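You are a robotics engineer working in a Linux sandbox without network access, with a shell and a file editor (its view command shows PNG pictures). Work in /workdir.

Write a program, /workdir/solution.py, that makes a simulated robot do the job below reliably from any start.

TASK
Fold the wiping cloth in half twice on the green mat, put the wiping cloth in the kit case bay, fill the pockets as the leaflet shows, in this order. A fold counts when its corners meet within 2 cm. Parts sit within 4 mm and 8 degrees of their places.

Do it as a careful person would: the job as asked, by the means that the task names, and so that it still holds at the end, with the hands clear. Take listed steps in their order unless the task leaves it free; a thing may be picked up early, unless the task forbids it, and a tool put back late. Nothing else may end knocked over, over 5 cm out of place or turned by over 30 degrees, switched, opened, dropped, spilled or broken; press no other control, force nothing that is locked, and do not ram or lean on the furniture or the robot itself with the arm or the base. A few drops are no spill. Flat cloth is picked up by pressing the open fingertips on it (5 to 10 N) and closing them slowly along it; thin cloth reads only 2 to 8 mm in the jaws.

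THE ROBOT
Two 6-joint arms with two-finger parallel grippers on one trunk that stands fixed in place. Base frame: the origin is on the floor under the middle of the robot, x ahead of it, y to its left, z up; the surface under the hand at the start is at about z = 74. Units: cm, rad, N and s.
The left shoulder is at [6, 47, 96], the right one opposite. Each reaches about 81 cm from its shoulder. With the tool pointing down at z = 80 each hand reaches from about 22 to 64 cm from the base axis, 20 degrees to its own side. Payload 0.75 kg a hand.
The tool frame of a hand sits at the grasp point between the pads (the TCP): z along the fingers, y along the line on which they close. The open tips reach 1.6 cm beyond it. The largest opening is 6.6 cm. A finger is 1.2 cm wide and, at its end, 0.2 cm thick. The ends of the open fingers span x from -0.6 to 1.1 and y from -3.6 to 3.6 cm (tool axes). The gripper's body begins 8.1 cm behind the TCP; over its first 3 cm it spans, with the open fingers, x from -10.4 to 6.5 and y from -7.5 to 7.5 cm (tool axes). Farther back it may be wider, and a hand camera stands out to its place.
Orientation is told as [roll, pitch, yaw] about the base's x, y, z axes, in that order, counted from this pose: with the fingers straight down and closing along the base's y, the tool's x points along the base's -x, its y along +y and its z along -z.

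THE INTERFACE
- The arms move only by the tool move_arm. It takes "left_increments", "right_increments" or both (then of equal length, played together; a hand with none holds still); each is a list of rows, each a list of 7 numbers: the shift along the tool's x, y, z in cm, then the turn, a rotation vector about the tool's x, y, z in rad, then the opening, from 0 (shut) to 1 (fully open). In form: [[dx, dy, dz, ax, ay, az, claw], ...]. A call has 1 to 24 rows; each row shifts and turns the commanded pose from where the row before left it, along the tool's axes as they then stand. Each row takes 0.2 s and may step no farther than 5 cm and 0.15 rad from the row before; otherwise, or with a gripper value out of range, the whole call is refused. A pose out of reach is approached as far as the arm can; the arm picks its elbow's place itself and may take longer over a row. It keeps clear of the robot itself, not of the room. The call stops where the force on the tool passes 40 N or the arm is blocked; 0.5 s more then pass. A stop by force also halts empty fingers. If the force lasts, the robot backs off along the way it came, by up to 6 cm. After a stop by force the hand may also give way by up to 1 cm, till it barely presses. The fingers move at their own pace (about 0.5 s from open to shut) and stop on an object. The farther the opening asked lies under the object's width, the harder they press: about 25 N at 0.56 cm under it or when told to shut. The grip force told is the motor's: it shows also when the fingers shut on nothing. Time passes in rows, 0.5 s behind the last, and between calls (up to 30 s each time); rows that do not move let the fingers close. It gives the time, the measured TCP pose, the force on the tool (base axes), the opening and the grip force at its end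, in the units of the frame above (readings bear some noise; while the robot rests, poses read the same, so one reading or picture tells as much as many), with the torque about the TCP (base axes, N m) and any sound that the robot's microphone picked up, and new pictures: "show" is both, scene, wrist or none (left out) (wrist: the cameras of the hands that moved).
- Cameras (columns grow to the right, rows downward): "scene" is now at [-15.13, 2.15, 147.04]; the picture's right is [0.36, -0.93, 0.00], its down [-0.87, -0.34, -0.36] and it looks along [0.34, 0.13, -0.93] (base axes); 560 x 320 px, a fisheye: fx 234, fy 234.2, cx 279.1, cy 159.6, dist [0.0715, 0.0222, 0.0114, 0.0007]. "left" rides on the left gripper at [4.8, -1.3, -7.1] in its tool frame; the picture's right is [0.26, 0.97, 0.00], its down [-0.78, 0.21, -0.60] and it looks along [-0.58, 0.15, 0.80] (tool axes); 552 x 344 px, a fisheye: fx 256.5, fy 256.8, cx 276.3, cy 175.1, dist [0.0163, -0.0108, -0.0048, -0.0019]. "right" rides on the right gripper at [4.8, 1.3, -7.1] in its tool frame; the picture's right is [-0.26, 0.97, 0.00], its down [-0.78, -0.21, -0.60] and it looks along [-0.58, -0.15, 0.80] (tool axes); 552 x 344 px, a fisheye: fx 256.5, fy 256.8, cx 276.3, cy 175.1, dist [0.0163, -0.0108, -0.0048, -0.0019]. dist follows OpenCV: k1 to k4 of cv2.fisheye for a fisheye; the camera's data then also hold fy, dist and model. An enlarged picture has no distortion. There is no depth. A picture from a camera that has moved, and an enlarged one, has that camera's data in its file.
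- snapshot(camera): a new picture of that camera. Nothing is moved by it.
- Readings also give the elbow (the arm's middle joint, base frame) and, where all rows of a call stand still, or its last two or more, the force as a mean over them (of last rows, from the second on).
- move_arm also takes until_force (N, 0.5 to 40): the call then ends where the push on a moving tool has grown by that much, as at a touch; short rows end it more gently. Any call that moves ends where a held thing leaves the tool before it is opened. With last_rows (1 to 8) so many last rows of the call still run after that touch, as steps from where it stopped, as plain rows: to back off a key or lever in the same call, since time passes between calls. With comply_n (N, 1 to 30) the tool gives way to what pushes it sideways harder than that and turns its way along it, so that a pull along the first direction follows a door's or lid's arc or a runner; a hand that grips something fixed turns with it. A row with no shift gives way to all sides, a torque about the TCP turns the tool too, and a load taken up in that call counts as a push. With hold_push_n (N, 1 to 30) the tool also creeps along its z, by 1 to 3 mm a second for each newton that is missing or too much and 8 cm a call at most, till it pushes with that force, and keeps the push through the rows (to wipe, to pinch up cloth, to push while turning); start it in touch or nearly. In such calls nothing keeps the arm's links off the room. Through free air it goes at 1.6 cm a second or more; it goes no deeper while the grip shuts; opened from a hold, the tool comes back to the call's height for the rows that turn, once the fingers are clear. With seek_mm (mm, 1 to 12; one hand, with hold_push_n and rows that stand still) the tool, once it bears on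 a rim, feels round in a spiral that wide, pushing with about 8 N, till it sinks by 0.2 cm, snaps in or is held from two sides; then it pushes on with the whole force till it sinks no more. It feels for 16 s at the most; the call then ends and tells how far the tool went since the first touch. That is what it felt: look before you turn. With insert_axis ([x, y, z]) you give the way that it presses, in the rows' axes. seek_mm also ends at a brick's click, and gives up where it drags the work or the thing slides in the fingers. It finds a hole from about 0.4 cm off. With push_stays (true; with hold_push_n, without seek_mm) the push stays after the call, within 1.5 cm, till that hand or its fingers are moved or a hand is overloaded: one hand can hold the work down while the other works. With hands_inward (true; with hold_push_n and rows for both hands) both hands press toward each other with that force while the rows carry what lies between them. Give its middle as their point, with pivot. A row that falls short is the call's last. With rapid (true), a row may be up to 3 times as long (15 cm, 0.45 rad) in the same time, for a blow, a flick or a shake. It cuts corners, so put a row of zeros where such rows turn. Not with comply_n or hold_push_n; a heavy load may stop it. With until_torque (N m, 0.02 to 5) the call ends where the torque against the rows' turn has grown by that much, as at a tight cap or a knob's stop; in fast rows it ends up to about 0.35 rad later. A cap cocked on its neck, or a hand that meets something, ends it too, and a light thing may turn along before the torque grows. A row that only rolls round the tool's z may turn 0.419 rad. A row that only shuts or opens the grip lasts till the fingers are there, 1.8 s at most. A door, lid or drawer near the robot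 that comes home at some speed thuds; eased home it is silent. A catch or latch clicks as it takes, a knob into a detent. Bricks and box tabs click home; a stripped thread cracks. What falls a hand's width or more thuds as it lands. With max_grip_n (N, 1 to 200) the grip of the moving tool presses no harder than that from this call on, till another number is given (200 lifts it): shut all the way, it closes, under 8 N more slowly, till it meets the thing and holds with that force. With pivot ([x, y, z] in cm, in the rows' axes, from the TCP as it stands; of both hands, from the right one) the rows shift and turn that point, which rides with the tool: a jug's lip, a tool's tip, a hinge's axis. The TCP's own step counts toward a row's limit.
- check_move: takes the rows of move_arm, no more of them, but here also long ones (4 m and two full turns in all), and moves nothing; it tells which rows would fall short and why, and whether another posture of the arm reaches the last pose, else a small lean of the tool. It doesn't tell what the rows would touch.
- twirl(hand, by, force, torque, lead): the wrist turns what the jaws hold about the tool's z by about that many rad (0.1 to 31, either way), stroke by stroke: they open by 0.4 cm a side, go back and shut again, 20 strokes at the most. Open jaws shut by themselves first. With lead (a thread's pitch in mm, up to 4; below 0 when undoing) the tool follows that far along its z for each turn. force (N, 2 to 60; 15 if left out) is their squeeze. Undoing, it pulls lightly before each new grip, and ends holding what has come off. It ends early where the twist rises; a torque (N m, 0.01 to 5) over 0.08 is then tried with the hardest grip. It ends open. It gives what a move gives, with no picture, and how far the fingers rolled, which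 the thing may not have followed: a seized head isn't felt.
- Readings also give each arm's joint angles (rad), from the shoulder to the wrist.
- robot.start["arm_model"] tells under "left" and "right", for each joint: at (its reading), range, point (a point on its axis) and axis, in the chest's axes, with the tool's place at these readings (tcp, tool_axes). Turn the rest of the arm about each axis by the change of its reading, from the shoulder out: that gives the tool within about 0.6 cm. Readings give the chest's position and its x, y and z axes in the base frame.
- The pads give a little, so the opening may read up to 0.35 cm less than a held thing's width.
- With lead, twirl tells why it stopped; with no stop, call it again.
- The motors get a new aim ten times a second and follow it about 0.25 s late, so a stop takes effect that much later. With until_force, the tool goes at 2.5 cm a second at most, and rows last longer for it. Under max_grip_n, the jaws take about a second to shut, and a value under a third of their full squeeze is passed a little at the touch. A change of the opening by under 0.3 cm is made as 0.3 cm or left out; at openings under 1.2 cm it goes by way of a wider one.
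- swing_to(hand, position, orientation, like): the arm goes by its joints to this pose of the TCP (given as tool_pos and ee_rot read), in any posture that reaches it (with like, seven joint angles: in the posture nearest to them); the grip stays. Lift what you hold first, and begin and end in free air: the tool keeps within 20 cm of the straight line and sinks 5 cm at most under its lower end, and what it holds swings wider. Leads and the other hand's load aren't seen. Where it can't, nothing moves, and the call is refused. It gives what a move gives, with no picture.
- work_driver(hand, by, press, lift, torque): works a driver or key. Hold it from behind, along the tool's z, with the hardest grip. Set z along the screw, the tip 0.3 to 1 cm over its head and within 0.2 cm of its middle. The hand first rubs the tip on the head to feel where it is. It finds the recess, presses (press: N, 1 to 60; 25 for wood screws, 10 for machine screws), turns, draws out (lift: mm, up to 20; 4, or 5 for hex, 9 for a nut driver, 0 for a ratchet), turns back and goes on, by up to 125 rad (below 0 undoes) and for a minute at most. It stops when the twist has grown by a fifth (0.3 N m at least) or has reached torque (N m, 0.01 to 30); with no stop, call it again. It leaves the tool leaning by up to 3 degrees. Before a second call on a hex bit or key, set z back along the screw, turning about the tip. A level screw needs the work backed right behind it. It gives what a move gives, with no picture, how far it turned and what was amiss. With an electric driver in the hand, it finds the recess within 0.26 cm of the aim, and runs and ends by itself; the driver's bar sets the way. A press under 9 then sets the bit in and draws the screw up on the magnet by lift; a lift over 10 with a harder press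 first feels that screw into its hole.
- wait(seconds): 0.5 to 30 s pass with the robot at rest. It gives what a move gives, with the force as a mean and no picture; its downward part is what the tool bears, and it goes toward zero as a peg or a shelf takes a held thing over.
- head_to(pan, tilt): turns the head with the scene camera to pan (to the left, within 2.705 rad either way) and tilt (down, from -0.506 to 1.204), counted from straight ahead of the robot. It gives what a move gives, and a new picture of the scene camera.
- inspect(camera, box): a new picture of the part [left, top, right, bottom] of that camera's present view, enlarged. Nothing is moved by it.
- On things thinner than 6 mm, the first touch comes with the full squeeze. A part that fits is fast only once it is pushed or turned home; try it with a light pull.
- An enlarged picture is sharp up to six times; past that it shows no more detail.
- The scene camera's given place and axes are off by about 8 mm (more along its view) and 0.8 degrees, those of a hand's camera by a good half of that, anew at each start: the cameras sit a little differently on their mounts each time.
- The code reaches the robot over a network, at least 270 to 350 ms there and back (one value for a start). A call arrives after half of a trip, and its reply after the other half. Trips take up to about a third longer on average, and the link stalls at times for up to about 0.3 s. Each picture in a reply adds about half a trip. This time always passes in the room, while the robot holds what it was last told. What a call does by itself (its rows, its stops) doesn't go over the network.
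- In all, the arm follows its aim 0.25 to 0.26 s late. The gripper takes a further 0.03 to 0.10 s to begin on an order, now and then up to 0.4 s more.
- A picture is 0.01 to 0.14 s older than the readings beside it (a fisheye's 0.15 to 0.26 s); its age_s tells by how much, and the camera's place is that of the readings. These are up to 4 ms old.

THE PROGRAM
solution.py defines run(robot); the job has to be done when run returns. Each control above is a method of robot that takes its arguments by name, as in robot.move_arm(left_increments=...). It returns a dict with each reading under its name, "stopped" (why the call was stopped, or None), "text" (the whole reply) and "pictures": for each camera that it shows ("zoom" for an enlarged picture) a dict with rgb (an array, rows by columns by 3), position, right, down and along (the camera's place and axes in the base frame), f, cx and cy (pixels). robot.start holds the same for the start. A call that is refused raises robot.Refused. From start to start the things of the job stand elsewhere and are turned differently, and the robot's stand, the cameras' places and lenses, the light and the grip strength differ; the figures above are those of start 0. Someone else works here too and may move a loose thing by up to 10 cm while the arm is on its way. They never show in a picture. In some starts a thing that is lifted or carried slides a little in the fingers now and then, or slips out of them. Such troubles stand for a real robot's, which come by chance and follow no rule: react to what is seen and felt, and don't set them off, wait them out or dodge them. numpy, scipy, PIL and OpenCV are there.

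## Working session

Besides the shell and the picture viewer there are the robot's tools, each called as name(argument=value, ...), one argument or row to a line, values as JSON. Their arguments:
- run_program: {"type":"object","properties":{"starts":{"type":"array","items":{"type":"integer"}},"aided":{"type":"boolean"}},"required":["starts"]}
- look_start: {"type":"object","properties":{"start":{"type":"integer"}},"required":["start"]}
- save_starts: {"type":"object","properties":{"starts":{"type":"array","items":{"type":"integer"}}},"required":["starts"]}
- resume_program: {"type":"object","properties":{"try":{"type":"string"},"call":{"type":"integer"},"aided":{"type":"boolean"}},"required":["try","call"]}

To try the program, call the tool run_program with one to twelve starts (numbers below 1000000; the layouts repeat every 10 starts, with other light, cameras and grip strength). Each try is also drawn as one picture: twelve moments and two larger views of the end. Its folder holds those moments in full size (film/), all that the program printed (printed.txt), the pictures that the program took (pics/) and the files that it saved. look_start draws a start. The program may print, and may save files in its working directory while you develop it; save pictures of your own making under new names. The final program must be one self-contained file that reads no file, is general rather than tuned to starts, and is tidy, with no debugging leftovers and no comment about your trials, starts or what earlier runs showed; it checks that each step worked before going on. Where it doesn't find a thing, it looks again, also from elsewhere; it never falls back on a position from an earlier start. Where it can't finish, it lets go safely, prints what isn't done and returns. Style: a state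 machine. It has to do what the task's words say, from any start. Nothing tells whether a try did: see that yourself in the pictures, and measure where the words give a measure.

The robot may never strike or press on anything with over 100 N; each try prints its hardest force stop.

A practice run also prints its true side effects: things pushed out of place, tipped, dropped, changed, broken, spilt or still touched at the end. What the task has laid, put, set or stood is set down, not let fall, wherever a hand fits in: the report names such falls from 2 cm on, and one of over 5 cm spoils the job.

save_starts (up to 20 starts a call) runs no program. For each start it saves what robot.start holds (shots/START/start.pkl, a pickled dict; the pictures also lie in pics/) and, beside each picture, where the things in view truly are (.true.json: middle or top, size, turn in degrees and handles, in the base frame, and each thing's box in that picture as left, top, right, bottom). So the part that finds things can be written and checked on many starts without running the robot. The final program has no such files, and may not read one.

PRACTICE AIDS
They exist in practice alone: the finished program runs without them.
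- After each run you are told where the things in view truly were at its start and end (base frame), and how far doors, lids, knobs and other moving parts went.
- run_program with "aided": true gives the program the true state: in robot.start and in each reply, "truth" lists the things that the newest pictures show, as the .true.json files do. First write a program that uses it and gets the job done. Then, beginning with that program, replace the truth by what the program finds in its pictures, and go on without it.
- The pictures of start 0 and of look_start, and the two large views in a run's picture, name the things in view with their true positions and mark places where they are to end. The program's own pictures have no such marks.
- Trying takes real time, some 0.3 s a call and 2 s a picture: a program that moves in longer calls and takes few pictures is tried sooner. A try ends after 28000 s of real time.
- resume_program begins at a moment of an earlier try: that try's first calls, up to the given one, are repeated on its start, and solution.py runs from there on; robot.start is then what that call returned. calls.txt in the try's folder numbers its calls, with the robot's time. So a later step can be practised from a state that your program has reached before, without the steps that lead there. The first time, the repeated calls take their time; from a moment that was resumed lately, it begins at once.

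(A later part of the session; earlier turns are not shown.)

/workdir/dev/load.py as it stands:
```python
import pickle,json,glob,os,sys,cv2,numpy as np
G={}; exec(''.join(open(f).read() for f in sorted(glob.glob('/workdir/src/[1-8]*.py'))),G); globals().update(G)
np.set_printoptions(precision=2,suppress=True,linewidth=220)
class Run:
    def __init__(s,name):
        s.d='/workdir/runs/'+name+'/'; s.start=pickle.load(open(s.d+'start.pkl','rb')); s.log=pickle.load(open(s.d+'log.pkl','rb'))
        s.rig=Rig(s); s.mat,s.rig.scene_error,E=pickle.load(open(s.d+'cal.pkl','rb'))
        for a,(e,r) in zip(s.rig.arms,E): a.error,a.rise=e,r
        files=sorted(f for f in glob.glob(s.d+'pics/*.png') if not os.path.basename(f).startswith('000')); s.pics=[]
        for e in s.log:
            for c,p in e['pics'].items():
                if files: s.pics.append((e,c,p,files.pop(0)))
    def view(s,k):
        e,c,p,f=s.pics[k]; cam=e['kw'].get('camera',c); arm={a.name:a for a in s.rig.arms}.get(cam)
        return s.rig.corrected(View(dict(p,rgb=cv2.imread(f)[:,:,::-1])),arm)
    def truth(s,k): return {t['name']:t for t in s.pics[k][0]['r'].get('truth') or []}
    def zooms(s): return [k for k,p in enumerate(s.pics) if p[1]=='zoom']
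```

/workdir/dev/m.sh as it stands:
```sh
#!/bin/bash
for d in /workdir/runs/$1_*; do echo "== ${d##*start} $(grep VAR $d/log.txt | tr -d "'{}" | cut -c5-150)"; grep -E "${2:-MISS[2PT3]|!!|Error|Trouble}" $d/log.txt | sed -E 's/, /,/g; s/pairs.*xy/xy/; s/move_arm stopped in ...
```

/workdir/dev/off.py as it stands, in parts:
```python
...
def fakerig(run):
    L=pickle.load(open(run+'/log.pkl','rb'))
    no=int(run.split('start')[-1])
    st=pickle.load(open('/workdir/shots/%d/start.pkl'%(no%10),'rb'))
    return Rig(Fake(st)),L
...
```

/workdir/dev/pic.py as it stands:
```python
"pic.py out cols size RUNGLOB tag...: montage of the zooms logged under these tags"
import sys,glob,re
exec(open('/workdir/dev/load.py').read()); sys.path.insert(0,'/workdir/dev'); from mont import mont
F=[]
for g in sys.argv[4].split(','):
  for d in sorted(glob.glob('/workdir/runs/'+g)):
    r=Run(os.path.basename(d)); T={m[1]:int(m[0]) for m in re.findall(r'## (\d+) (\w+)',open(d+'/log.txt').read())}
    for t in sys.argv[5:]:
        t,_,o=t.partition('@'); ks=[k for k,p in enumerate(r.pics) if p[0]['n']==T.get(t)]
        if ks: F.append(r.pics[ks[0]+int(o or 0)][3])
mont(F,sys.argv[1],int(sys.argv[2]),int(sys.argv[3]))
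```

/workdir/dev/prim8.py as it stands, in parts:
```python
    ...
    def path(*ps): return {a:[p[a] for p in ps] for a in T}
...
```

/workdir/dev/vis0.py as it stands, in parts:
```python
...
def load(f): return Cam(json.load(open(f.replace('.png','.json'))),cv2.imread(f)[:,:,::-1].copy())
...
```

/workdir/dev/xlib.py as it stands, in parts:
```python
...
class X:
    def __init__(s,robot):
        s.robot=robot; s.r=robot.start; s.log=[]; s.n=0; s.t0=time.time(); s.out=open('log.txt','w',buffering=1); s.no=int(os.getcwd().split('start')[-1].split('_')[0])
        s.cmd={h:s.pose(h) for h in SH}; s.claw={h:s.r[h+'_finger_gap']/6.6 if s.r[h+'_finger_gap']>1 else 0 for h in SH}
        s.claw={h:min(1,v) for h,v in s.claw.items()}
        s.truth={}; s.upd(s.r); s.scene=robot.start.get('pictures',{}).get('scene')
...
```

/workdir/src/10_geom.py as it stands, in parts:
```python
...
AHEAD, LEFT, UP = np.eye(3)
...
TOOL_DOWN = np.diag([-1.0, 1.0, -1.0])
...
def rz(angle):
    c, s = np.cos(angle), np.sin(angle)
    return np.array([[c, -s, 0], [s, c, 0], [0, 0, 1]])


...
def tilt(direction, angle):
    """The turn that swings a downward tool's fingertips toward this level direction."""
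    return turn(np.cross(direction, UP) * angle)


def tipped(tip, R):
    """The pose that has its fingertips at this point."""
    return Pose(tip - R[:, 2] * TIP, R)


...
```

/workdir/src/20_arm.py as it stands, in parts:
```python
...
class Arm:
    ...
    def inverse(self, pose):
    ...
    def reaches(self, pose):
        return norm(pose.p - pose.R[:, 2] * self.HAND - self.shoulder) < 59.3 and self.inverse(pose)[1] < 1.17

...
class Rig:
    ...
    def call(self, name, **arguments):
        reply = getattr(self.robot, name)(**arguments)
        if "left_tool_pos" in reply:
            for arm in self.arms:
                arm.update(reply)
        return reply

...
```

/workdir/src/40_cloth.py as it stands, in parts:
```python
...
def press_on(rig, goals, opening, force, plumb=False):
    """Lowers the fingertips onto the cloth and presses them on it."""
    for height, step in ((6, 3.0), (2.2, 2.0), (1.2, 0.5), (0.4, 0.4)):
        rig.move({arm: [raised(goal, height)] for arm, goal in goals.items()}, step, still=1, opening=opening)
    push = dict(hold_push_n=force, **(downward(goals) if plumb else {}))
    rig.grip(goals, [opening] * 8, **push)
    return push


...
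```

```bash
cd /workdir; ls runs | sed 's/_start.*//' | uniq -c | tail -12 | tr '\n' ' '; cat > /tmp/h.py <<'E'
import sys,glob,re,json,numpy as np
np.set_printoptions(precision=1,suppress=True)
for g in sys.argv[1:]:
  for d in sorted(glob.glob('runs/'+g)):
    L=open(d+'/log.txt').read().split('\n'); T={}
    for l in L:
        m=re.match(r'## \d+ (\S+) (\[\[.*\]\])',l)
        if m: T[m.group(1)]=np.array(json.loads(m.group(2)))
    if 'fold2' not in T or 'turned' not in T: continue
    C=T['fold2']; U=T['turned']; var=[l for l in L if l.startswith('VAR')][0][4:]
    lift=[l.split('gap')[1].split()[0] for l in L if 'LIFT' in l][2:4]
    print(d[5:].replace('_start',':').ljust(8),'inner %.1f outer %.1f in-out %.1f'%(C[0,0]-C[1,0],C[3,0]-C[2,0],(C[0,0]+C[1,0]-C[2,0]-C[3,0])/2),'y',C[:,1]-C[:,1].mean(),'z',C[:,2]-74,'pre %.1f %.1f'%(U[0,0]-U[3,0],U[1,0]-U[2,0]),lift,re.sub("[{}':]| ","",var)[:90])
E
python3 /tmp/h.py '032_*' '033_*' '034_*'
```

```text
     12 024       1 025       1 026       1 027      12 028      12 029      12 030      12 031      12 032      12 033      12 034      12 035 032:743  inner 5.9 outer 7.2 in-out 3.0 y [ 1.6  7.6 -6.9 -2.2] z [0.1 1.5 0.4 0.1] pre -0.9 -0.8 ['0.23', '0.2'] op24.6,force216,insets(2.0,2.3),shift10,spin1,arm13,leadin5,skew1-0.015,pin4.5,under3.2,sa
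032:755  inner 6.4 outer 5.3 in-out 5.1 y [ 4.5  3.8 -5.3 -3. ] z [0.1 0.1 0.4 0.1] pre -1.2 -1.3 ['0.39', '0.27'] op26.4,force216,insets(2.0,2.3),shift10,spin1,arm13,leadin0,skew1-0.015,pin6,under3.2,saw0
032:766  inner 6.2 outer 7.9 in-out 6.5 y [ 3.8  5.1 -5.4 -3.5] z [0.1 1.4 0.1 0.1] pre 0.7 0.6 ['0.31', '0.2'] op24.6,force28,insets(2.0,3.2),shift10,spin1,arm11,leadin3,skew10,pin4.5,under2.3,saw0.7,r
032:777  inner 4.8 outer 4.8 in-out 2.7 y [ 2.4  5.7 -4.5 -3.5] z [0.1 0.1 0.2 0.1] pre -0.8 -0.9 ['0.48', '0.92'] op26.4,force28,insets(2.0,3.2),shift10,spin1,arm11,leadin5,skew10,pin6,under2.3,saw0.7,ram
032:788  inner 3.2 outer 4.9 in-out 7.1 y [ 8.4  6.3 -8.4 -6.2] z [0.1 0.1 0.2 0.1] pre 0.5 0.5 ['0.22', '0.26'] op24.6,force216,insets(2.0,3.2),shift10,spin1,arm13,leadin0,skew10,pin4.5,under3.2,saw0,ra
032:799  inner 3.4 outer 3.4 in-out 3.5 y [ 3.1  0.4 -3.4 -0. ] z [0.1 0.1 0.1 0.1] pre 0.6 0.6 ['0.28', '0.84'] op26.4,force216,insets(2.0,3.2),shift10,spin1,arm13,leadin3,skew10,pin6,under3.2,saw0,ramp
032:800  inner 12.2 outer 0.1 in-out 2.2 y [ 8.7  7.4 -7.4 -8.7] z [0.1 0.1 0.1 0.3] pre 2.1 2.2 ['0.19', '0.24'] op24.6,force27,insets(2.0,1.2),shift10.8,spin1,arm11,leadin5,skew10.015,pin4.5,under2.3,sa
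032:811  inner 6.3 outer -1.1 in-out 3.4 y [ 7.2  7.9 -6.9 -8.1] z [0.1 0.2 0.1 0.1] pre 1.0 0.9 ['0.78', '0.24'] op26.0,force27,insets(2.0,1.2),shift10.8,spin1,arm11,leadin0,skew10.015,pin6,under2.3,saw0
032:822  inner 5.2 outer 6.6 in-out 4.4 y [ 2.3  5.5 -6.1 -1.7] z [0.1 0.1 0.1 0.1] pre -0.8 -0.8 ['0.23', '0.23'] op24.6,force27,insets(2.0,1.6),shift10.8,spin1,arm13,leadin3,skew10.015,pin4.5,under3.2,sa
032:833  inner 1.0 outer 1.6 in-out 2.1 y [ 4.4  3.4 -4.4 -3.4] z [0.1 0.4 0.1 0.1] pre 0.6 0.7 ['0.27', '0.94'] op26.0,force27,insets(2.0,1.6),shift10.8,spin1,arm13,leadin5,skew10.015,pin6,under3.2,saw0
033:1    inner -3.9 outer -2.1 in-out -1.7 y [ 1.2 -0.3 -0.1 -0.6] z [0.1 0.6 0.6 0.1] pre 1.0 0.8 ['0.33', '0.33'] op25.0,force27,low1.2,sweep0,side0.5,facing1,pin5,under2.8,saw0,ramp1.05,down3
033:101  inner -3.5 outer 1.1 in-out -1.4 y [ 1.   0.4  0.8 -2.2] z [0.2 0.7 0.3 0.2] pre 0.8 0.7 ['0.29', '0.32'] op24.4,force210,low2.0,sweep0,side0.5,facing1,pin7,under2.8,saw0,ramp0.92,down3
033:12   inner -11.1 outer -0.1 in-out 6.8 y [ 6.  10.6 -8.  -8.6] z [0.1 0.8 0.4 0.1] pre 1.0 0.8 ['0.19', '0.27'] op24.4,force27,low1.2,sweep0,side0.17,facing-1,pin5,under2.8,saw0,ramp1.05,down3
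033:23   inner -8.6 outer 0.0 in-out -2.2 y [ 5.4 -1.3 -1.9 -2. ] z [0.1 0.6 0.3 0.1] pre 1.2 1.1 ['0.28', '0.28'] op25.0,force27,low1.2,sweep1.5,side0.5,facing1,pin7,under2.8,saw0,ramp1.05,down3
033:45   inner -10.1 outer 0.7 in-out 4.4 y [ 8.1  8.6 -7.7 -8.9] z [0.1 1.2 0.1 0.1] pre 0.8 0.7 ['0.26', '0.26'] op24.4,force27,low2.0,sweep0,side0.5,facing1,pin5,under2.8,saw0.7,ramp1.05,down3
033:56   inner -9.8 outer -0.7 in-out 4.0 y [ 3.5  9.3 -5.9 -6.9] z [0.1 0.3 0.6 0.1] pre 0.8 0.8 ['0.22', '0.27'] op25.0,force27,low2.0,sweep1.5,side0.17,facing-1,pin5,under2.8,saw0.7,ramp1.05,down3
033:67   inner -9.7 outer -1.2 in-out -2.7 y [ 4.1  0.4 -1.8 -2.8] z [0.4 1.1 0.3 0.1] pre 0.9 0.9 ['0.35', '0.35'] op25.0,force210,low1.2,sweep0,side0.5,facing1,pin7,under2.8,saw0.7,ramp1.05,down3
033:78   inner -11.9 outer -0.7 in-out 5.9 y [ 9.3  0.5 -4.8 -5.2] z [0.1 0.2 0.9 0.1] pre 1.0 0.9 ['0.26', '0.91'] op24.4,force210,low1.2,sweep0,side0.17,facing-1,pin7,under2.8,saw0.7,ramp1.05,down3
033:89   inner -4.1 outer 7.3 in-out -4.6 y [ 0.9  1.7  1.3 -3.8] z [0.2 0.7 2.4 0.1] pre 0.7 0.6 ['0.29', '0.3'] op25.0,force210,low1.2,sweep1.5,side0.5,facing1,pin5,under2.8,saw0,ramp0.92,down3
033:94   inner -2.3 outer 4.0 in-out -1.8 y [ 0.8  1.7  1.3 -3.7] z [0.1 0.4 0.3 0.5] pre 1.3 1.2 ['0.28', '0.22'] op25.0,force210,low2.0,sweep0,side0.17,facing-1,pin5,under2.8,saw0,ramp0.92,down3
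034:1    inner 2.9 outer 5.3 in-out 6.0 y [ 3.6  7.1 -6.3 -4.5] z [0.1 0.2 0.2 0.2] pre 0.5 0.4 ['0.3', '0.22'] span4.3,base2.9,op25.8,fr4,f26,first0,pin5,under2.8,saw0,ramp1.05,down3,hang30
034:101  inner 2.8 outer 0.8 in-out 1.4 y [ 0.5  0.2 -0.3 -0.5] z [0.1 0.2 0.1 0.2] pre 0.8 0.7 ['0.29', '0.38'] span0,op26.4,f27,first4,pin5,under2.8,saw0,ramp1.05,down3,hang30
034:113  inner 0.9 outer -1.0 in-out 2.9 y [-0.7  1.4 -0.6 -0.1] z [0.1 0.1 0.3 0.6] pre 0.9 0.9 ['0.31', '0.84'] span0,op26.4,f27,first6,pin5,under2.8,saw0,ramp1.05,down3,hang31
034:23   inner 3.4 outer 0.7 in-out 1.9 y [ 0.9  0.   0.3 -1.3] z [0.1 0.3 0.1 0.1] pre 1.0 1.0 ['0.34', '0.42'] span4.3,base2.2,op24.6,fr4,f26,first0,pin5,under2.8,saw0,ramp1.05,down3,hang30
034:30   inner 4.4 outer 6.1 in-out 2.7 y [ 1.8 -0.4 -2.9  1.4] z [0.1 0.1 0.2 0.2] pre 0.9 0.7 ['0.36', '0.88'] span4.3,base2.9,op25.8,fr7,f26,first0,pin5,under2.8,saw0,ramp1.05,down3,hang31
034:45   inner 3.4 outer 0.3 in-out 2.4 y [ 2.5 -0.4 -1.6 -0.5] z [0.1 0.1 0.2 0.4] pre 0.8 0.5 ['0.26', '0.35'] span6.3,base4.2,op26.6,fr7,f26,first0,pin5,under2.8,saw0,ramp1.05,down3,hang30
034:56   inner 3.6 outer 0.6 in-out 1.9 y [ 1.4  0.1 -1.  -0.6] z [0.1 0.3 0.1 0.3] pre 0.9 0.8 ['0.2', '0.41'] span4.3,base2.2,op24.6,fr7,f26,first0,pin5,under2.8,saw0,ramp1.05,down3,hang31
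034:67   inner 3.3 outer 2.7 in-out 1.5 y [ 1.  -0.6 -0.5  0. ] z [0.1 0.1 0.1 0.2] pre 0.9 0.8 ['0.27', '0.82'] span4.3,base2.9,op25.8,fr10,f26,first0,pin5,under2.8,saw0,ramp1.05,down3,hang30
034:78   inner 5.3 outer 4.2 in-out 0.9 y [ 2.6 -2.1 -2.2  1.6] z [0.1 0.2 0.1 0.1] pre 0.8 0.7 ['0.29', '0.42'] span6.3,base4.2,op26.6,fr10,f26,first0,pin5,under2.8,saw0,ramp1.05,down3,hang31
034:89   inner 3.5 outer 2.0 in-out 1.2 y [ 1.1  0.  -1.1  0. ] z [0.1 0.3 0.2 0.2] pre 0.7 0.6 ['0.29', '0.77'] span4.3,base2.2,op24.6,fr10,f26,first0,pin5,under2.8,saw0,ramp1.05,down3,hang30
034:92   inner 9.0 outer 3.4 in-out 0.9 y [ 6.2  7.5 -8.4 -5.4] z [0.1 0.3 0.1 0.1] pre 0.9 0.8 ['0.22', '0.29'] span0,op24.4,f27,first4,pin5,under2.8,saw0,ramp1.05,down3,hang31
```

```bash
cd /workdir; for r in 028 029 030 031; do for d in runs/${r}_*; do echo -n "${d#runs/} "; grep -h VAR $d/log.txt | sed "s/[{}':]//g; s/, /,/g; s/ //g" | cut -c4-120 | tr '\n' ' '; grep -h LIFT $d/log.txt | tail -n +3 | head -2 | sed 's/.*gap//' | awk '{printf "%s ",$1}'; grep -h MISS2 $d/log.txt | head -1 | sed 's/pairs.*xy/xy/; s/, /,/g'| tr '\n' ' '; echo; done; done
```

```text
028_start1 facing1,side0.55,lead0.1 0.3 0.44 MISS2 [[1.9,0.8,2.1],[0.3,0.1,0.1],[-0.4,-0.0,0.2],[-1.0,1.1,0.5]] xy 2.9 
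028_start105 facing1,side0.55,lead0.1,op24.2,hem3.2 0.34 0.23 MISS2 [[-1.4,1.2,1.4],[0.2,0.1,0.1],[-0.2,-0.1,0.2],[-1.8,0.1,0.4]] xy 2.0 
028_start113 facing1,side0.55,lead0.1,op24.2,hem3.2,inset15 
028_start12 facing1,side0.55,lead0.1,inset15 
028_start25 facing1,side0.55,lead0.1,spine4 0.42 0.43 MISS2 [[2.2,-0.4,2.3],[0.4,0.2,0.1],[-0.4,-0.2,0.2],[0.9,-0.7,2.2]] xy 2.6 
028_start33 facing1,side0.55,lead-0.15 0.28 0.42 MISS2 [[0.7,1.0,2.3],[0.7,-0.2,0.1],[-0.7,0.1,0.2],[-0.6,1.5,0.4]] xy 2.1 
028_start48 facing1,side0.55,lead0.1,spine0.6 0.34 0.0 
028_start59 facing1,side0.55,lead0.1,inset15,spine4 
028_start66 facing-1,side0.2,lead0.1 0.35 0.43 MISS2 [[0.2,1.1,2.2],[0.6,0.0,0.1],[-0.5,-0.1,0.1],[-2.2,0.9,0.7]] xy 2.9 
028_start77 facing-1,side0.2,lead0.1,inset15 
028_start81 facing-1,side0.3,lead0.1,spine4 0.7 0.47 MISS2 [[1.2,0.8,1.6],[0.2,0.0,0.1],[-0.2,-0.1,0.2],[-1.4,0.1,0.7]] xy 2.8 
028_start92 facing-1,side0.2,lead0.1,inset15,spine0.6 
029_start1 op24.2,hem4.6,modescoop,inset35 0.3 0.22 MISS2 [[2.4,-0.1,1.6],[0.4,0.1,0.1],[-0.4,-0.1,0.2],[0.6,-0.2,0.5]] xy 2.8 
029_start103 op23.8,hem4.2,modeacross,inset36,op36.6,deep32.5 0.26 0.29 MISS2 [[1.0,-0.2,0.7],[0.6,0.2,0.1],[-0.6,-0.2,0.1],[0.3,-0.5,0.4]] xy 1.6 
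029_start115 op23.4,hem3.8,modeacross,inset36,op36.6,deep32.5 0.16 0.16 MISS2 [[17.6,13.9,0.1],[-0.1,0.6,0.1],[0.2,-0.6,0.1],[0.8,0.0,1.7]] xy 22.7 
029_start12 op23.8,hem4.2,modescoop,inset35 
029_start23 op23.4,hem3.8,modescoop,inset35 0.18 0.22 MISS2 [[2.9,-1.6,1.3],[-0.1,1.3,0.1],[0.1,-1.3,0.3],[1.8,-1.5,1.7]] xy 4.2 
029_start35 op24.2,hem4.6,modescoop,facearray([1.,0.,0.]),inset38 0.17 0.33 MISS2 [[10.5,5.6,1.9],[0.4,0.1,0.1],[-0.4,-0.1,0.2],[0.7,2.2,1.7]] xy 12.3 
029_start46 op23.8,hem4.2,modescoop,facearray([1.,0.,0.]),inset38 0.35 0.35 MISS2 [[1.0,0.6,1.4],[0.6,0.4,0.1],[-0.6,-0.4,0.1],[-1.5,-0.3,0.4]] xy 2.7 
029_start57 op23.4,hem3.8,modescoop,facearray([1.,0.,0.]),inset38 0.31 0.31 MISS2 [[1.2,0.3,1.3],[0.4,0.0,0.1],[-0.3,-0.0,0.2],[0.7,-0.8,0.5]] xy 1.6 
029_start68 op24.2,hem4.6,modealong,inset36,op36.0,deep31.2 0.19 0.32 MISS2 [[0.0,5.9,1.0],[0.4,0.0,0.1],[-0.4,0.0,0.4],[1.0,2.3,1.8]] xy 5.9 
029_start79 op23.8,hem4.2,modealong,inset36,op36.0,deep31.2 0.23 0.22 MISS2 [[1.8,1.5,1.4],[0.2,0.0,0.1],[-0.2,-0.0,0.2],[-1.2,0.5,0.5]] xy 3.0 
029_start80 op23.4,hem3.8,modealong,inset36,op36.0,deep31.2 0.15 0.17 MISS2 [[2.6,-0.3,0.7],[0.4,0.2,0.1],[-0.4,-0.1,0.2],[2.2,0.4,1.3]] xy 3.1 
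029_start91 op24.2,hem4.6,modeacross,inset36,op36.6,deep32.5 0.23 0.23 MISS2 [[2.9,-0.4,1.0],[0.4,-0.2,0.1],[-0.4,0.2,0.2],[0.4,0.4,0.5]] xy 3.5 
030_start201 op23.8,hem3.2,op34.5,high36.8,lead30.65PS 0.3 0.3 MISS2 [[0.4,0.1,1.2],[0.4,0.0,0.1],[-0.4,0.0,0.2],[-0.9,-0.3,0.6]] xy 1.4 
030_start211 single1,inset5,op24.6,hem3.6,side0.2,op36.6,high36.8,lead30.65PS 0.33 0.52 MISS2 [[2.1,0.5,1.7],[0.4,0.1,0.1],[-0.4,-0.0,0.7],[0.2,0.5,1.3]] xy 2.5 
030_start222 single1,inset7.5,op24.6,hem3.6,side0.2,op34.5,high320,lead30.3PS 0.35 0.32 MISS2 [[3.2,0.6,0.7],[0.5,0.1,0.1],[-0.5,-0.1,0.1],[-0.3,0.3,0.7]] xy 3.7 
030_start233 inset4,op24.2,hem3.4,op34.5,high36.8,lead30.3PS 0.23 0.27 MISS2 [[-0.4,1.1,1.4],[0.4,0.1,0.1],[-0.4,-0.1,0.2],[-1.9,0.3,1.2]] xy 2.3 
030_start245 op23.8,hem3.2,op36.6,high36.8,lead30.65SI 0.24 0.38 MISS2 [[11.3,9.8,1.4],[0.5,0.1,0.1],[-0.5,-0.2,0.1],[-2.0,0.7,1.2]] xy 16.1 
030_start256 single1,inset5,op24.6,hem3.6,side0.2,op34.5,high320,lead30.3SI 0.24 0.2 MISS2 [[21.6,-6.3,0.1],[-0.4,0.5,0.1],[0.4,-0.4,0.3],[0.8,1.1,1.1]] xy 23.0 
030_start268 single1,inset7.5,op24.6,hem3.6,side0.2,op34.5,high36.8,lead30.3SI 0.25 0.29 MISS2 [[1.8,1.8,1.6],[0.3,0.1,0.1],[-0.4,-0.1,0.2],[-2.2,1.7,1.2]] xy 4.1 
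030_start279 inset4,op24.2,hem3.4,op34.5,high36.8,lead30.65SI 0.26 0.22 MISS2 [[2.4,1.0,0.7],[0.2,-0.0,0.1],[-0.2,0.0,0.2],[1.7,1.8,2.7]] xy 2.8 
030_start281 op23.8,hem3.2,op34.5,high320,lead30.3IP 0.29 0.27 MISS2 [[1.8,0.4,2.1],[0.3,0.1,0.1],[-0.3,-0.2,0.2],[-0.2,-0.2,0.8]] xy 2.2 
030_start293 single1,inset5,op24.6,hem3.6,side0.2,op34.5,high36.8,lead30.3IP 0.32 0.78 MISS2 [[-0.9,1.2,1.8],[0.5,0.1,0.1],[-0.5,-0.2,0.1],[-2.6,0.0,1.0]] xy 3.1 
030_start305 single1,inset7.5,op24.6,hem3.6,side0.2,op34.5,high36.8,lead30.65IP 0.32 0.48 MISS2 [[0.8,0.6,1.8],[0.4,0.0,0.1],[-0.4,-0.1,0.1],[-0.7,-0.3,1.1]] xy 1.7 
030_start316 inset4,op24.2,hem3.4,op36.6,high36.8,lead30.65IP 0.44 0.32 MISS2 [[1.5,1.0,1.8],[0.3,0.1,0.1],[-0.3,-0.1,0.2],[-2.5,-0.1,0.1]] xy 4.1 
031_start600 op24.4,hem3.8000000000000003,thick20.08,force27,iron2,strokes((12,10),(6.5,5.3),(2.2,1.6)),op34.5,thick30.5 0.26 0.34 MISS2 [[1.2,1.5,1.4],[0.7,0.1,0.1],[-0.7,-0.1,0.1],[0.4,1.8,2.8]] xy 2.5 
031_start611 op25.2,hem4.6000000000000005,thick20.08,force27,iron4,strokes((12,10),(6.5,5.3),(2.2,1.6)),op33.7,thick30.4 0.34 0.32 MISS2 [[2.8,0.3,1.9],[0.3,-0.1,0.1],[-0.4,0.2,0.1],[-0.6,-0.2,0.6]] xy 3.4 
031_start622 op24.4,hem3.8000000000000003,thick20.2,force27,iron4,strokes((12,10),(6.5,5.3),(2.2,1.6)),op34.5,thick30.25 0.3 0.24 MISS2 [[1.2,-0.5,0.6],[0.5,0.0,0.1],[-0.6,0.0,0.1],[-0.5,-0.1,0.6]] xy 1.9 
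031_start633 op25.2,hem4.6000000000000005,thick20.2,force27,iron2,strokes((12,10),(6.5,5.3),(2.2,1.6)),op34.5,thick30.5 0.29 0.36 MISS2 [[-0.6,1.5,1.9],[0.5,0.1,0.1],[-0.5,-0.0,0.1],[-1.8,1.0,0.5]] xy 2.5 
031_start645 op24.4,hem3.8000000000000003,thick20.08,force212,iron2,strokes((13,6),(7,2.5),(2.2,1.6)),op33.7,thick30.4 0.45 0.3 MISS2 [[1.7,0.9,2.2],[0.5,0.1,0.1],[-0.4,-0.1,0.2],[0.8,1.0,2.2]] xy 2.3 
031_start656 op25.2,hem4.6000000000000005,thick20.08,force212,iron4,strokes((13,6),(7,2.5),(2.2,1.6)),op34.5,thick30.25 0.29 0.9 MISS2 [[0.6,1.2,2.0],[0.5,-0.0,0.1],[-0.4,0.0,0.3],[-1.1,1.0,0.5]] xy 1.9 
031_start667 op24.4,hem3.8000000000000003,thick20.2,force212,iron4,strokes((13,6),(7,2.5),(2.2,1.6)),op34.5,thick30.5 0.2 0.53 MISS2 [[12.8,5.4,1.6],[0.5,0.0,0.1],[-0.5,-0.0,0.2],[0.0,0.2,1.9]] xy 14.4 
031_start678 op25.2,hem4.6000000000000005,thick20.2,force212,iron2,strokes((13,6),(7,2.5),(2.2,1.6)),op33.7,thick30.4 0.31 0.41 MISS2 [[1.7,0.2,2.0],[0.6,-0.1,0.1],[-0.6,0.0,0.1],[-1.0,-0.3,0.4]] xy 2.7 
031_start689 op24.4,hem3.8000000000000003,thick20.08,force212,iron2,strokes((12,10),(6.5,5.3),(2.2,1.6)),op34.5,thick30.25 0.43 0.84 MISS2 [[2.0,-0.2,2.0],[0.3,0.1,0.1],[-0.3,-0.1,0.2],[0.6,0.2,1.9]] xy 2.3 
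031_start690 op25.2,hem4.6000000000000005,thick20.08,force212,iron4,strokes((12,10),(6.5,5.3),(2.2,1.6)),op34.5,thick30.5 0.29 0.29 MISS2 [[2.7,0.2,2.0],[0.4,0.0,0.1],[-0.4,-0.1,0.2],[-0.1,0.3,0.6]] xy 3.1 
031_start701 op24.4,hem3.8000000000000003,thick20.2,force212,iron4,strokes((12,10),(6.5,5.3),(2.2,1.6)),op33.7,thick30.4 0.24 0.34 MISS2 [[5.0,0.0,2.0],[0.4,-0.1,0.1],[-0.4,0.1,0.2],[3.9,0.4,1.5]] xy 5.4 
031_start713 op25.2,hem4.6000000000000005,thick20.2,force212,iron2,strokes((12,10),(6.5,5.3),(2.2,1.6)),op34.5,thick30.25 0.31 0.34 MISS2 [[1.8,0.9,2.0],[0.6,0.0,0.1],[-0.6,0.0,0.1],[-1.6,-0.1,0.4]] xy 3.5 
```

```bash
cd /workdir; python3 dev/pic.py view/a.png 4 420 '031_*' fold2; grep -h '^##' runs/031_start622/log.txt | cut -c1-200
```

```text
## 23 start [[28.0, 17.2, 74.1], [31.8, -14.9, 74.1], [63.9, -11.7, 74.1], [60.1, 20.4, 74.1]] 1.0 74.3 pairs [32.3 32.3 32.3 32.3] diag [46.1 45.2] xy 46.1
## 39 fold1 [[50.7, 18.3, 74.1], [50.0, -14.1, 74.1], [50.5, -14.9, 74.2], [51.0, 17.4, 74.3]] 0.54 75.6 pairs [ 1.   0.9 32.4 32.3] diag [33.2 31.5] xy 33.2
## 49 turned [[54.6, -6.6, 74.1], [25.4, -8.7, 74.1], [24.3, -9.0, 74.2], [53.6, -7.0, 74.2]] 0.51 77.1 pairs [ 1.1  1.1 29.3 29.4] diag [30.4 28.3] xy 30.4
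## 59 lift2 [[50.5, -7.1, 77.2], [24.6, -8.0, 74.1], [23.5, -8.1, 74.1], [50.2, -5.0, 78.9]] 0.45 78.9 pairs [ 2.7  1.1 26.1 27.3] diag [27.2 26.2] xy 27.0
## 61 top2 [[52.6, -7.6, 86.7], [31.9, -8.1, 74.1], [30.8, -8.2, 74.1], [52.7, -5.4, 88.3]] 0.39 88.3 pairs [ 2.7  1.1 24.2 26.3] diag [25.2 25.3] xy 22.1
## 63 up2 [[45.4, -7.6, 84.5], [31.9, -8.1, 74.1], [30.8, -8.2, 74.1], [45.3, -5.4, 86.2]] 0.34 86.2 pairs [ 2.8  1.1 17.  19.1] diag [17.9 18.3] xy 14.8
## 67 laid2 [[34.0, -8.8, 76.5], [31.8, -8.1, 74.1], [30.7, -8.2, 74.1], [33.8, -6.8, 78.1]] 0.29 78.1 pairs [2.6 1.1 3.3 5.3] diag [4.1 4.7] xy 3.4
## 72 fold2 [[32.1, -8.7, 74.6], [31.4, -8.2, 74.1], [30.3, -8.2, 74.1], [30.4, -8.3, 74.6]] 0.29 76.3 pairs [1.7 1.1 1.  0.5] diag [1.9 1.1] xy 1.9
## 80 iron0 [[32.3, -8.6, 74.7], [31.6, -8.1, 74.1], [30.4, -8.1, 74.1], [30.5, -8.2, 74.6]] 0.28 76.3 pairs [1.8 1.2 1.  0.5] diag [2.1 1.2] xy 2.0
## 82 iron1 [[29.7, -9.6, 76.0], [29.0, -8.9, 74.1], [27.9, -8.7, 74.1], [28.2, -9.0, 74.5]] 0.28 76.3 pairs [2.2 1.1 2.1 0.6] diag [2.8 0.9] xy 2.0
## 90 iron2 [[28.1, -7.0, 74.7], [27.9, -6.5, 74.1], [26.9, -6.1, 74.1], [26.7, -6.2, 74.5]] 0.27 76.4 pairs [1.6 1.1 0.8 0.5] diag [1.6 1.3] xy 1.6
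## 94 ironed [[26.7, -4.8, 74.6], [26.5, -4.1, 74.1], [25.4, -3.7, 74.1], [25.2, -3.8, 74.5]] 0.28 76.3 pairs [1.8 1.2 0.9 0.5] diag [1.8 1.4] xy 1.8
## 104 twisted [[34.9, -0.6, 74.6], [35.5, -0.1, 74.1], [35.4, 1.0, 74.1], [35.2, 1.1, 74.5]] 0.28 76.3 pairs [1.7 1.1 0.9 0.5] diag [1.7 1.3] xy 1.7
## 113 lift3 [[34.3, -2.2, 74.6], [34.8, -1.1, 74.1], [34.6, 0.1, 74.1], [34.4, -0.2, 74.5]] 0.26 78.6 pairs [2.  1.2 1.3 0.5] diag [2.4 1.1] xy 2.3
## 116 half3 [[36.8, -18.2, 76.6], [38.9, -14.1, 74.1], [39.0, -12.9, 74.1], [38.8, -14.1, 74.5]] 0.25 82.8 pairs [5.  1.2 5.2 1.3] diag [6.3 0.4] xy 5.7
## 118 in3 [[37.0, -29.7, 74.6], [38.8, -24.4, 74.5], [39.0, -22.9, 74.6], [39.0, -24.4, 74.9]] 0.28 80.0 pairs [5.7 1.5 5.6 1.5] diag [7.1 0.4] xy 7.1
## 123 bay [[36.9, -29.5, 74.6], [38.8, -24.3, 74.5], [39.1, -22.8, 74.6], [39.0, -24.2, 74.9]] 0.31 77.4 pairs [5.7 1.5 5.5 1.4] diag [7.1 0.5] xy 7.1
```

View /workdir/view/a.png

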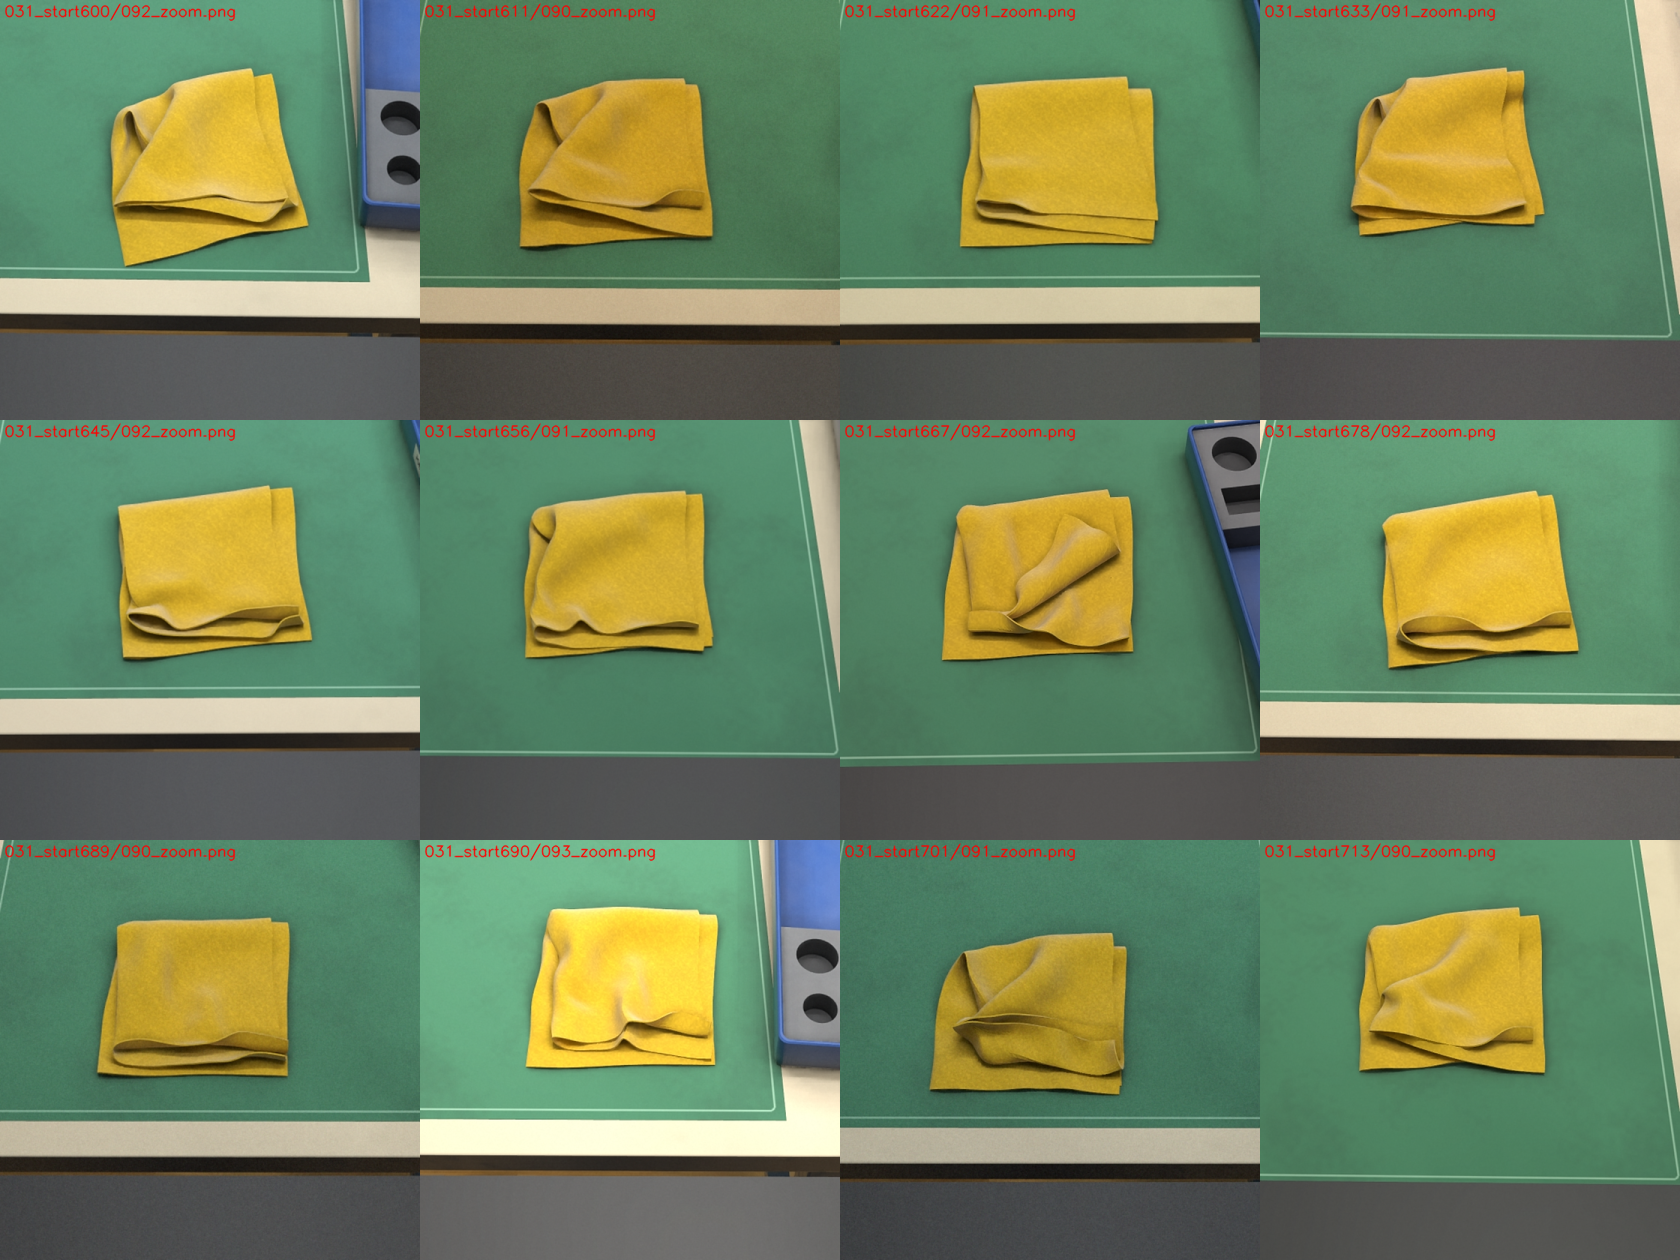

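```bash
cd /workdir; cat dev/load.py dev/dry.py; cat > /tmp/m.py <<'E'
exec(open('/workdir/dev/load.py').read())
import glob
for g in sys.argv[1:]:
  for d in sorted(glob.glob('/workdir/runs/'+g)):
    L=pickle.load(open(d+'/log.pkl','rb')); k=[i for i,l in enumerate(L) if 'hold_push_n' in l['kw']][0]
    s=os.path.basename(d).replace('_start',':').ljust(8)
    for n in ('left','right'):
        a,b,c=L[k-1]['r'],L[k]['r'],L[k+1]['r']
        s+=' | %s z %.2f Fz %5.1f Ty %5.2f->%5.2f  pitch %5.3f gap %.2f'%(n[0],b[n+'_tool_pos'][2],b[n+'_force'][2],a[n+'_torque'][1],b[n+'_torque'][1],b[n+'_ee_rot'][1],c[n+'_finger_gap'])
    print(s,L[k]['kw']['hold_push_n'])
E
python3 /tmp/m.py '034_*' '035_*'
```

```text
import pickle,json,glob,os,sys,cv2,numpy as np
G={}; exec(''.join(open(f).read() for f in sorted(glob.glob('/workdir/src/[1-8]*.py'))),G); globals().update(G)
np.set_printoptions(precision=2,suppress=True,linewidth=220)
class Run:
    def __init__(s,name):
        s.d='/workdir/runs/'+name+'/'; s.start=pickle.load(open(s.d+'start.pkl','rb')); s.log=pickle.load(open(s.d+'log.pkl','rb'))
        s.rig=Rig(s); s.mat,s.rig.scene_error,E=pickle.load(open(s.d+'cal.pkl','rb'))
        for a,(e,r) in zip(s.rig.arms,E): a.error,a.rise=e,r
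        files=sorted(f for f in glob.glob(s.d+'pics/*.png') if not os.path.basename(f).startswith('000')); s.pics=[]
        for e in s.log:
            for c,p in e['pics'].items():
                if files: s.pics.append((e,c,p,files.pop(0)))
    def view(s,k):
        e,c,p,f=s.pics[k]; cam=e['kw'].get('camera',c); arm={a.name:a for a in s.rig.arms}.get(cam)
        return s.rig.corrected(View(dict(p,rgb=cv2.imread(f)[:,:,::-1])),arm)
    def truth(s,k): return {t['name']:t for t in s.pics[k][0]['r'].get('truth') or []}
    def zooms(s): return [k for k,p in enumerate(s.pics) if p[1]=='zoom']
"kinematic dry run of solution.py with a fake robot and a fake cloth"
import pickle,sys,os,numpy as np
os.makedirs('/tmp/dry',exist_ok=True); os.chdir('/tmp/dry')
G={}; exec(open('/workdir/solution.py').read(),G); globals().update(G)
LIM=np.array([[-3.05,3.05],[-1.8,1.22],[.04,3.1],[-3.05,3.05],[-1.83,2.19],[-3.05,3.05]])
def margin(a,g):
    q=a.inverse(g); return min((q-LIM[:,0]).min(),(LIM[:,1]-q).min(),(q[4]-.2),(60.3-norm(g.p-g.R[:,2]*a.HAND-a.shoulder))/10)
def dry(no,hook):
    st=pickle.load(open('/workdir/shots/%d/start.pkl'%(no%10),'rb'))
    class F: start=st; log=[]
    rig=Rig(F()); bad=[]
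    def play(rows,**o):
        for a,rs in rows.items():
            p,R=a.read
            for s,w,g in rs:
                p,R=p+s,turn(w)@R; m=margin(a,Pose(p,R))
                if m<.02: bad.append((a.name,len(F.log),p.round(0).tolist(),a.inverse(Pose(p,R)).round(1).tolist()))
            a.read=Pose(p,R); a.aim=R; a.opening=g; a.gap=max(g,.2)
        F.log.append(1); return True
    rig.play=play; return rig,bad
034:1    | l z 75.79 Fz   7.7 Ty  0.00-> 0.14  pitch -0.037 gap 0.26 | r z 75.79 Fz  12.5 Ty  0.07-> 0.36  pitch 0.021 gap 0.30 6
034:101  | l z 75.78 Fz   9.2 Ty  0.09-> 0.13  pitch -0.035 gap 0.29 | r z 75.77 Fz   9.5 Ty  0.10-> 0.08  pitch 0.017 gap 0.35 6
034:113  | l z 75.83 Fz   7.5 Ty  0.09->-0.05  pitch -0.040 gap 0.31 | r z 75.56 Fz  10.1 Ty  0.11-> 0.18  pitch 0.022 gap 0.28 6
034:12   | l z 75.73 Fz  12.6 Ty  0.11-> 0.15  pitch -0.023 gap 0.46 | r z 75.96 Fz   9.8 Ty  0.10-> 0.14  pitch -0.031 gap 0.15 6
034:23   | l z 75.84 Fz  11.3 Ty  0.12-> 0.17  pitch -0.044 gap 0.22 | r z 75.59 Fz   9.8 Ty  0.05-> 0.25  pitch 0.014 gap 0.22 6
034:30   | l z 75.75 Fz  11.5 Ty  0.16-> 0.15  pitch -0.021 gap 0.23 | r z 75.73 Fz   7.7 Ty  0.22-> 0.21  pitch -0.129 gap 0.42 6
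034:45   | l z 75.86 Fz   8.8 Ty  0.03-> 0.21  pitch -0.005 gap 0.32 | r z 75.66 Fz   9.3 Ty  0.12-> 0.32  pitch 0.021 gap 0.26 6
034:56   | l z 75.80 Fz   7.4 Ty  0.09-> 0.04  pitch -0.007 gap 0.37 | r z 75.78 Fz   8.0 Ty  0.05-> 0.21  pitch -0.005 gap 0.36 6
034:67   | l z 75.86 Fz   8.5 Ty  0.13-> 0.12  pitch -0.016 gap 0.27 | r z 75.78 Fz  10.2 Ty  0.01-> 0.08  pitch -0.028 gap 0.27 6
034:78   | l z 75.61 Fz  10.4 Ty  0.07-> 0.03  pitch -0.008 gap 0.31 | r z 75.70 Fz  11.3 Ty  0.12-> 0.24  pitch 0.028 gap 0.18 6
034:89   | l z 75.66 Fz   9.0 Ty -0.11-> 0.08  pitch 0.073 gap 0.22 | r z 75.80 Fz   5.7 Ty  0.06->-0.03  pitch 0.038 gap 0.38 6
034:92   | l z 75.75 Fz   7.4 Ty  0.10-> 0.12  pitch -0.021 gap 0.34 | r z 75.95 Fz   9.9 Ty  0.06-> 0.23  pitch -0.026 gap 0.39 6
035:1    | l z 75.79 Fz   7.2 Ty  0.11-> 0.10  pitch -0.032 gap 0.26 | r z 75.81 Fz  11.1 Ty  0.09-> 0.16  pitch 0.011 gap 0.18 6
035:106  | l z 75.79 Fz  11.2 Ty  0.13-> 0.03  pitch 0.000 gap 0.35 | r z 75.75 Fz  12.3 Ty  0.07-> 0.23  pitch -0.012 gap 0.48 9
035:113  | l z 75.80 Fz  10.8 Ty  0.01-> 0.07  pitch -0.040 gap 0.36 | r z 75.56 Fz  15.6 Ty  0.03-> 0.38  pitch 0.003 gap 0.31 12
035:12   | l z 75.76 Fz  12.1 Ty  0.11-> 0.35  pitch -0.023 gap 0.57 | r z 75.95 Fz  11.7 Ty -0.07-> 0.14  pitch -0.030 gap 0.27 9
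035:23   | l z 75.84 Fz  14.6 Ty  0.13-> 0.22  pitch -0.047 gap 0.40 | r z 75.59 Fz  14.4 Ty  0.06-> 0.38  pitch 0.002 gap 0.00 12
035:30   | l z 75.75 Fz  10.5 Ty  0.17-> 0.11  pitch -0.021 gap 0.39 | r z 75.73 Fz   8.2 Ty -0.05-> 0.18  pitch -0.126 gap 0.26 6
035:45   | l z 75.86 Fz   9.7 Ty  0.06-> 0.22  pitch -0.003 gap 0.26 | r z 75.68 Fz  11.7 Ty  0.09-> 0.43  pitch 0.016 gap 0.22 9
035:56   | l z 75.79 Fz  12.2 Ty  0.12-> 0.18  pitch -0.012 gap 0.41 | r z 75.77 Fz  13.8 Ty  0.08-> 0.32  pitch -0.009 gap 0.41 12
035:67   | l z 75.85 Fz  13.1 Ty -0.01-> 0.25  pitch -0.017 gap 0.27 | r z 75.81 Fz   6.8 Ty  0.10-> 0.09  pitch -0.022 gap 0.27 6
035:78   | l z 75.63 Fz  13.0 Ty  0.18-> 0.31  pitch -0.009 gap 0.23 | r z 75.71 Fz  12.7 Ty  0.10-> 0.30  pitch 0.032 gap 0.47 9
035:89   | l z 75.68 Fz  15.2 Ty  0.13-> 0.39  pitch 0.068 gap 0.43 | r z 75.79 Fz  13.0 Ty  0.13-> 0.30  pitch 0.033 gap 0.19 12
035:92   | l z 75.71 Fz   9.3 Ty -0.14->-0.02  pitch -0.014 gap 0.33 | r z 75.98 Fz  10.8 Ty  0.06-> 0.23  pitch -0.035 gap 0.32 6
```

```bash
cd /workdir; cat > /tmp/q.py <<'E'
exec(open('/workdir/dev/load.py').read())
r=Run('035_start1'); a=r.rig.right
for tip in ([53,-1,75],[53,6,75],[47,0,87],[38,0,84],[33,0,76],[33,6,76]):
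    for lean in (.85,1.05):
        print(tip,lean,[a.inverse(tipped(np.array(tip,float),tilt(LEFT,lean)@rz(y)@TOOL_DOWN))[3:].round(1).tolist() for y in (0,np.pi)],a.reaches(tipped(np.array(tip,float),tilt(LEFT,lean)@TOOL_DOWN)))
for no in range(10):
    T={t['name']:t for t in (lambda j:j if isinstance(j,list) else j['things'])(json.load(open(glob.glob('/workdir/shots/%d/pics/*scene*.true.json'%no)[0])))}
    print(no,[(k,{a:b for a,b in v.items() if a in('centre','size','yaw_deg','top','turn','yaw')}) for k,v in T.items() if 'leaflet' in k or 'mat' in k])
E
python3 /tmp/q.py
```

```text
[53, -1, 75] 0.85 [[1.0, 0.8, -0.1], [1.0, 0.8, 3.1]] True
[53, -1, 75] 1.05 [[1.4, 0.9, -0.4], [1.4, 0.9, 2.7]] True
[53, 6, 75] 0.85 [[0.8, 0.9, 0.3], [0.8, 0.9, -2.9]] False
[53, 6, 75] 1.05 [[1.2, 0.8, -0.1], [1.2, 0.8, 3.0]] False
[47, 0, 87] 0.85 [[1.0, 0.8, 0.0], [1.0, 0.8, -3.1]] True
[47, 0, 87] 1.05 [[1.4, 0.8, -0.3], [1.4, 0.8, 2.8]] True
[38, 0, 84] 0.85 [[1.3, 0.6, -0.2], [1.3, 0.6, 2.9]] True
[38, 0, 84] 1.05 [[1.7, 0.7, -0.7], [1.7, 0.7, 2.5]] True
[33, 0, 76] 0.85 [[1.8, 0.5, -0.7], [1.8, 0.5, 2.4]] True
[33, 0, 76] 1.05 [[2.1, 0.8, -1.1], [2.1, 0.8, 2.1]] True
[33, 6, 76] 0.85 [[1.6, 0.5, -0.5], [1.6, 0.5, 2.7]] True
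[33, 6, 76] 1.05 [[2.0, 0.6, -0.9], [2.0, 0.6, 2.2]] True
0 [('green mat', {'top': [48.5, 10.0, 74.0], 'size': [44.0, 44.0], 'yaw': -90.0})]
1 [('green mat', {'top': [48.5, 0.0, 74.0], 'size': [44.0, 44.0], 'yaw': -90.0})]
2 [('green mat', {'top': [48.5, 0.0, 74.0], 'size': [44.0, 44.0], 'yaw': -90.0})]
3 [('green mat', {'top': [43.5, 5.0, 74.0], 'size': [44.0, 44.0], 'yaw': -90.0}), ('leaflet', {'centre': [75.2, -14.8, 87.3], 'size': [42.0, 19.3, 26.5], 'yaw': -94.0})]
4 [('green mat', {'top': [43.5, 5.0, 74.0], 'size': [44.0, 44.0], 'yaw': -90.0})]
5 [('green mat', {'top': [48.5, 0.0, 74.0], 'size': [44.0, 44.0], 'yaw': -90.0})]
6 [('green mat', {'top': [43.5, 5.0, 74.0], 'size': [44.0, 44.0], 'yaw': -90.0}), ('leaflet', {'centre': [72.6, -17.7, 87.3], 'size': [42.0, 19.3, 26.5], 'yaw': -90.0})]
7 [('green mat', {'top': [43.5, 5.0, 74.0], 'size': [44.0, 44.0], 'yaw': -90.0})]
8 [('green mat', {'top': [48.5, 0.0, 74.0], 'size': [44.0, 44.0], 'yaw': -90.0})]
9 [('green mat', {'top': [48.5, 0.0, 74.0], 'size': [44.0, 44.0], 'yaw': -90.0})]
```

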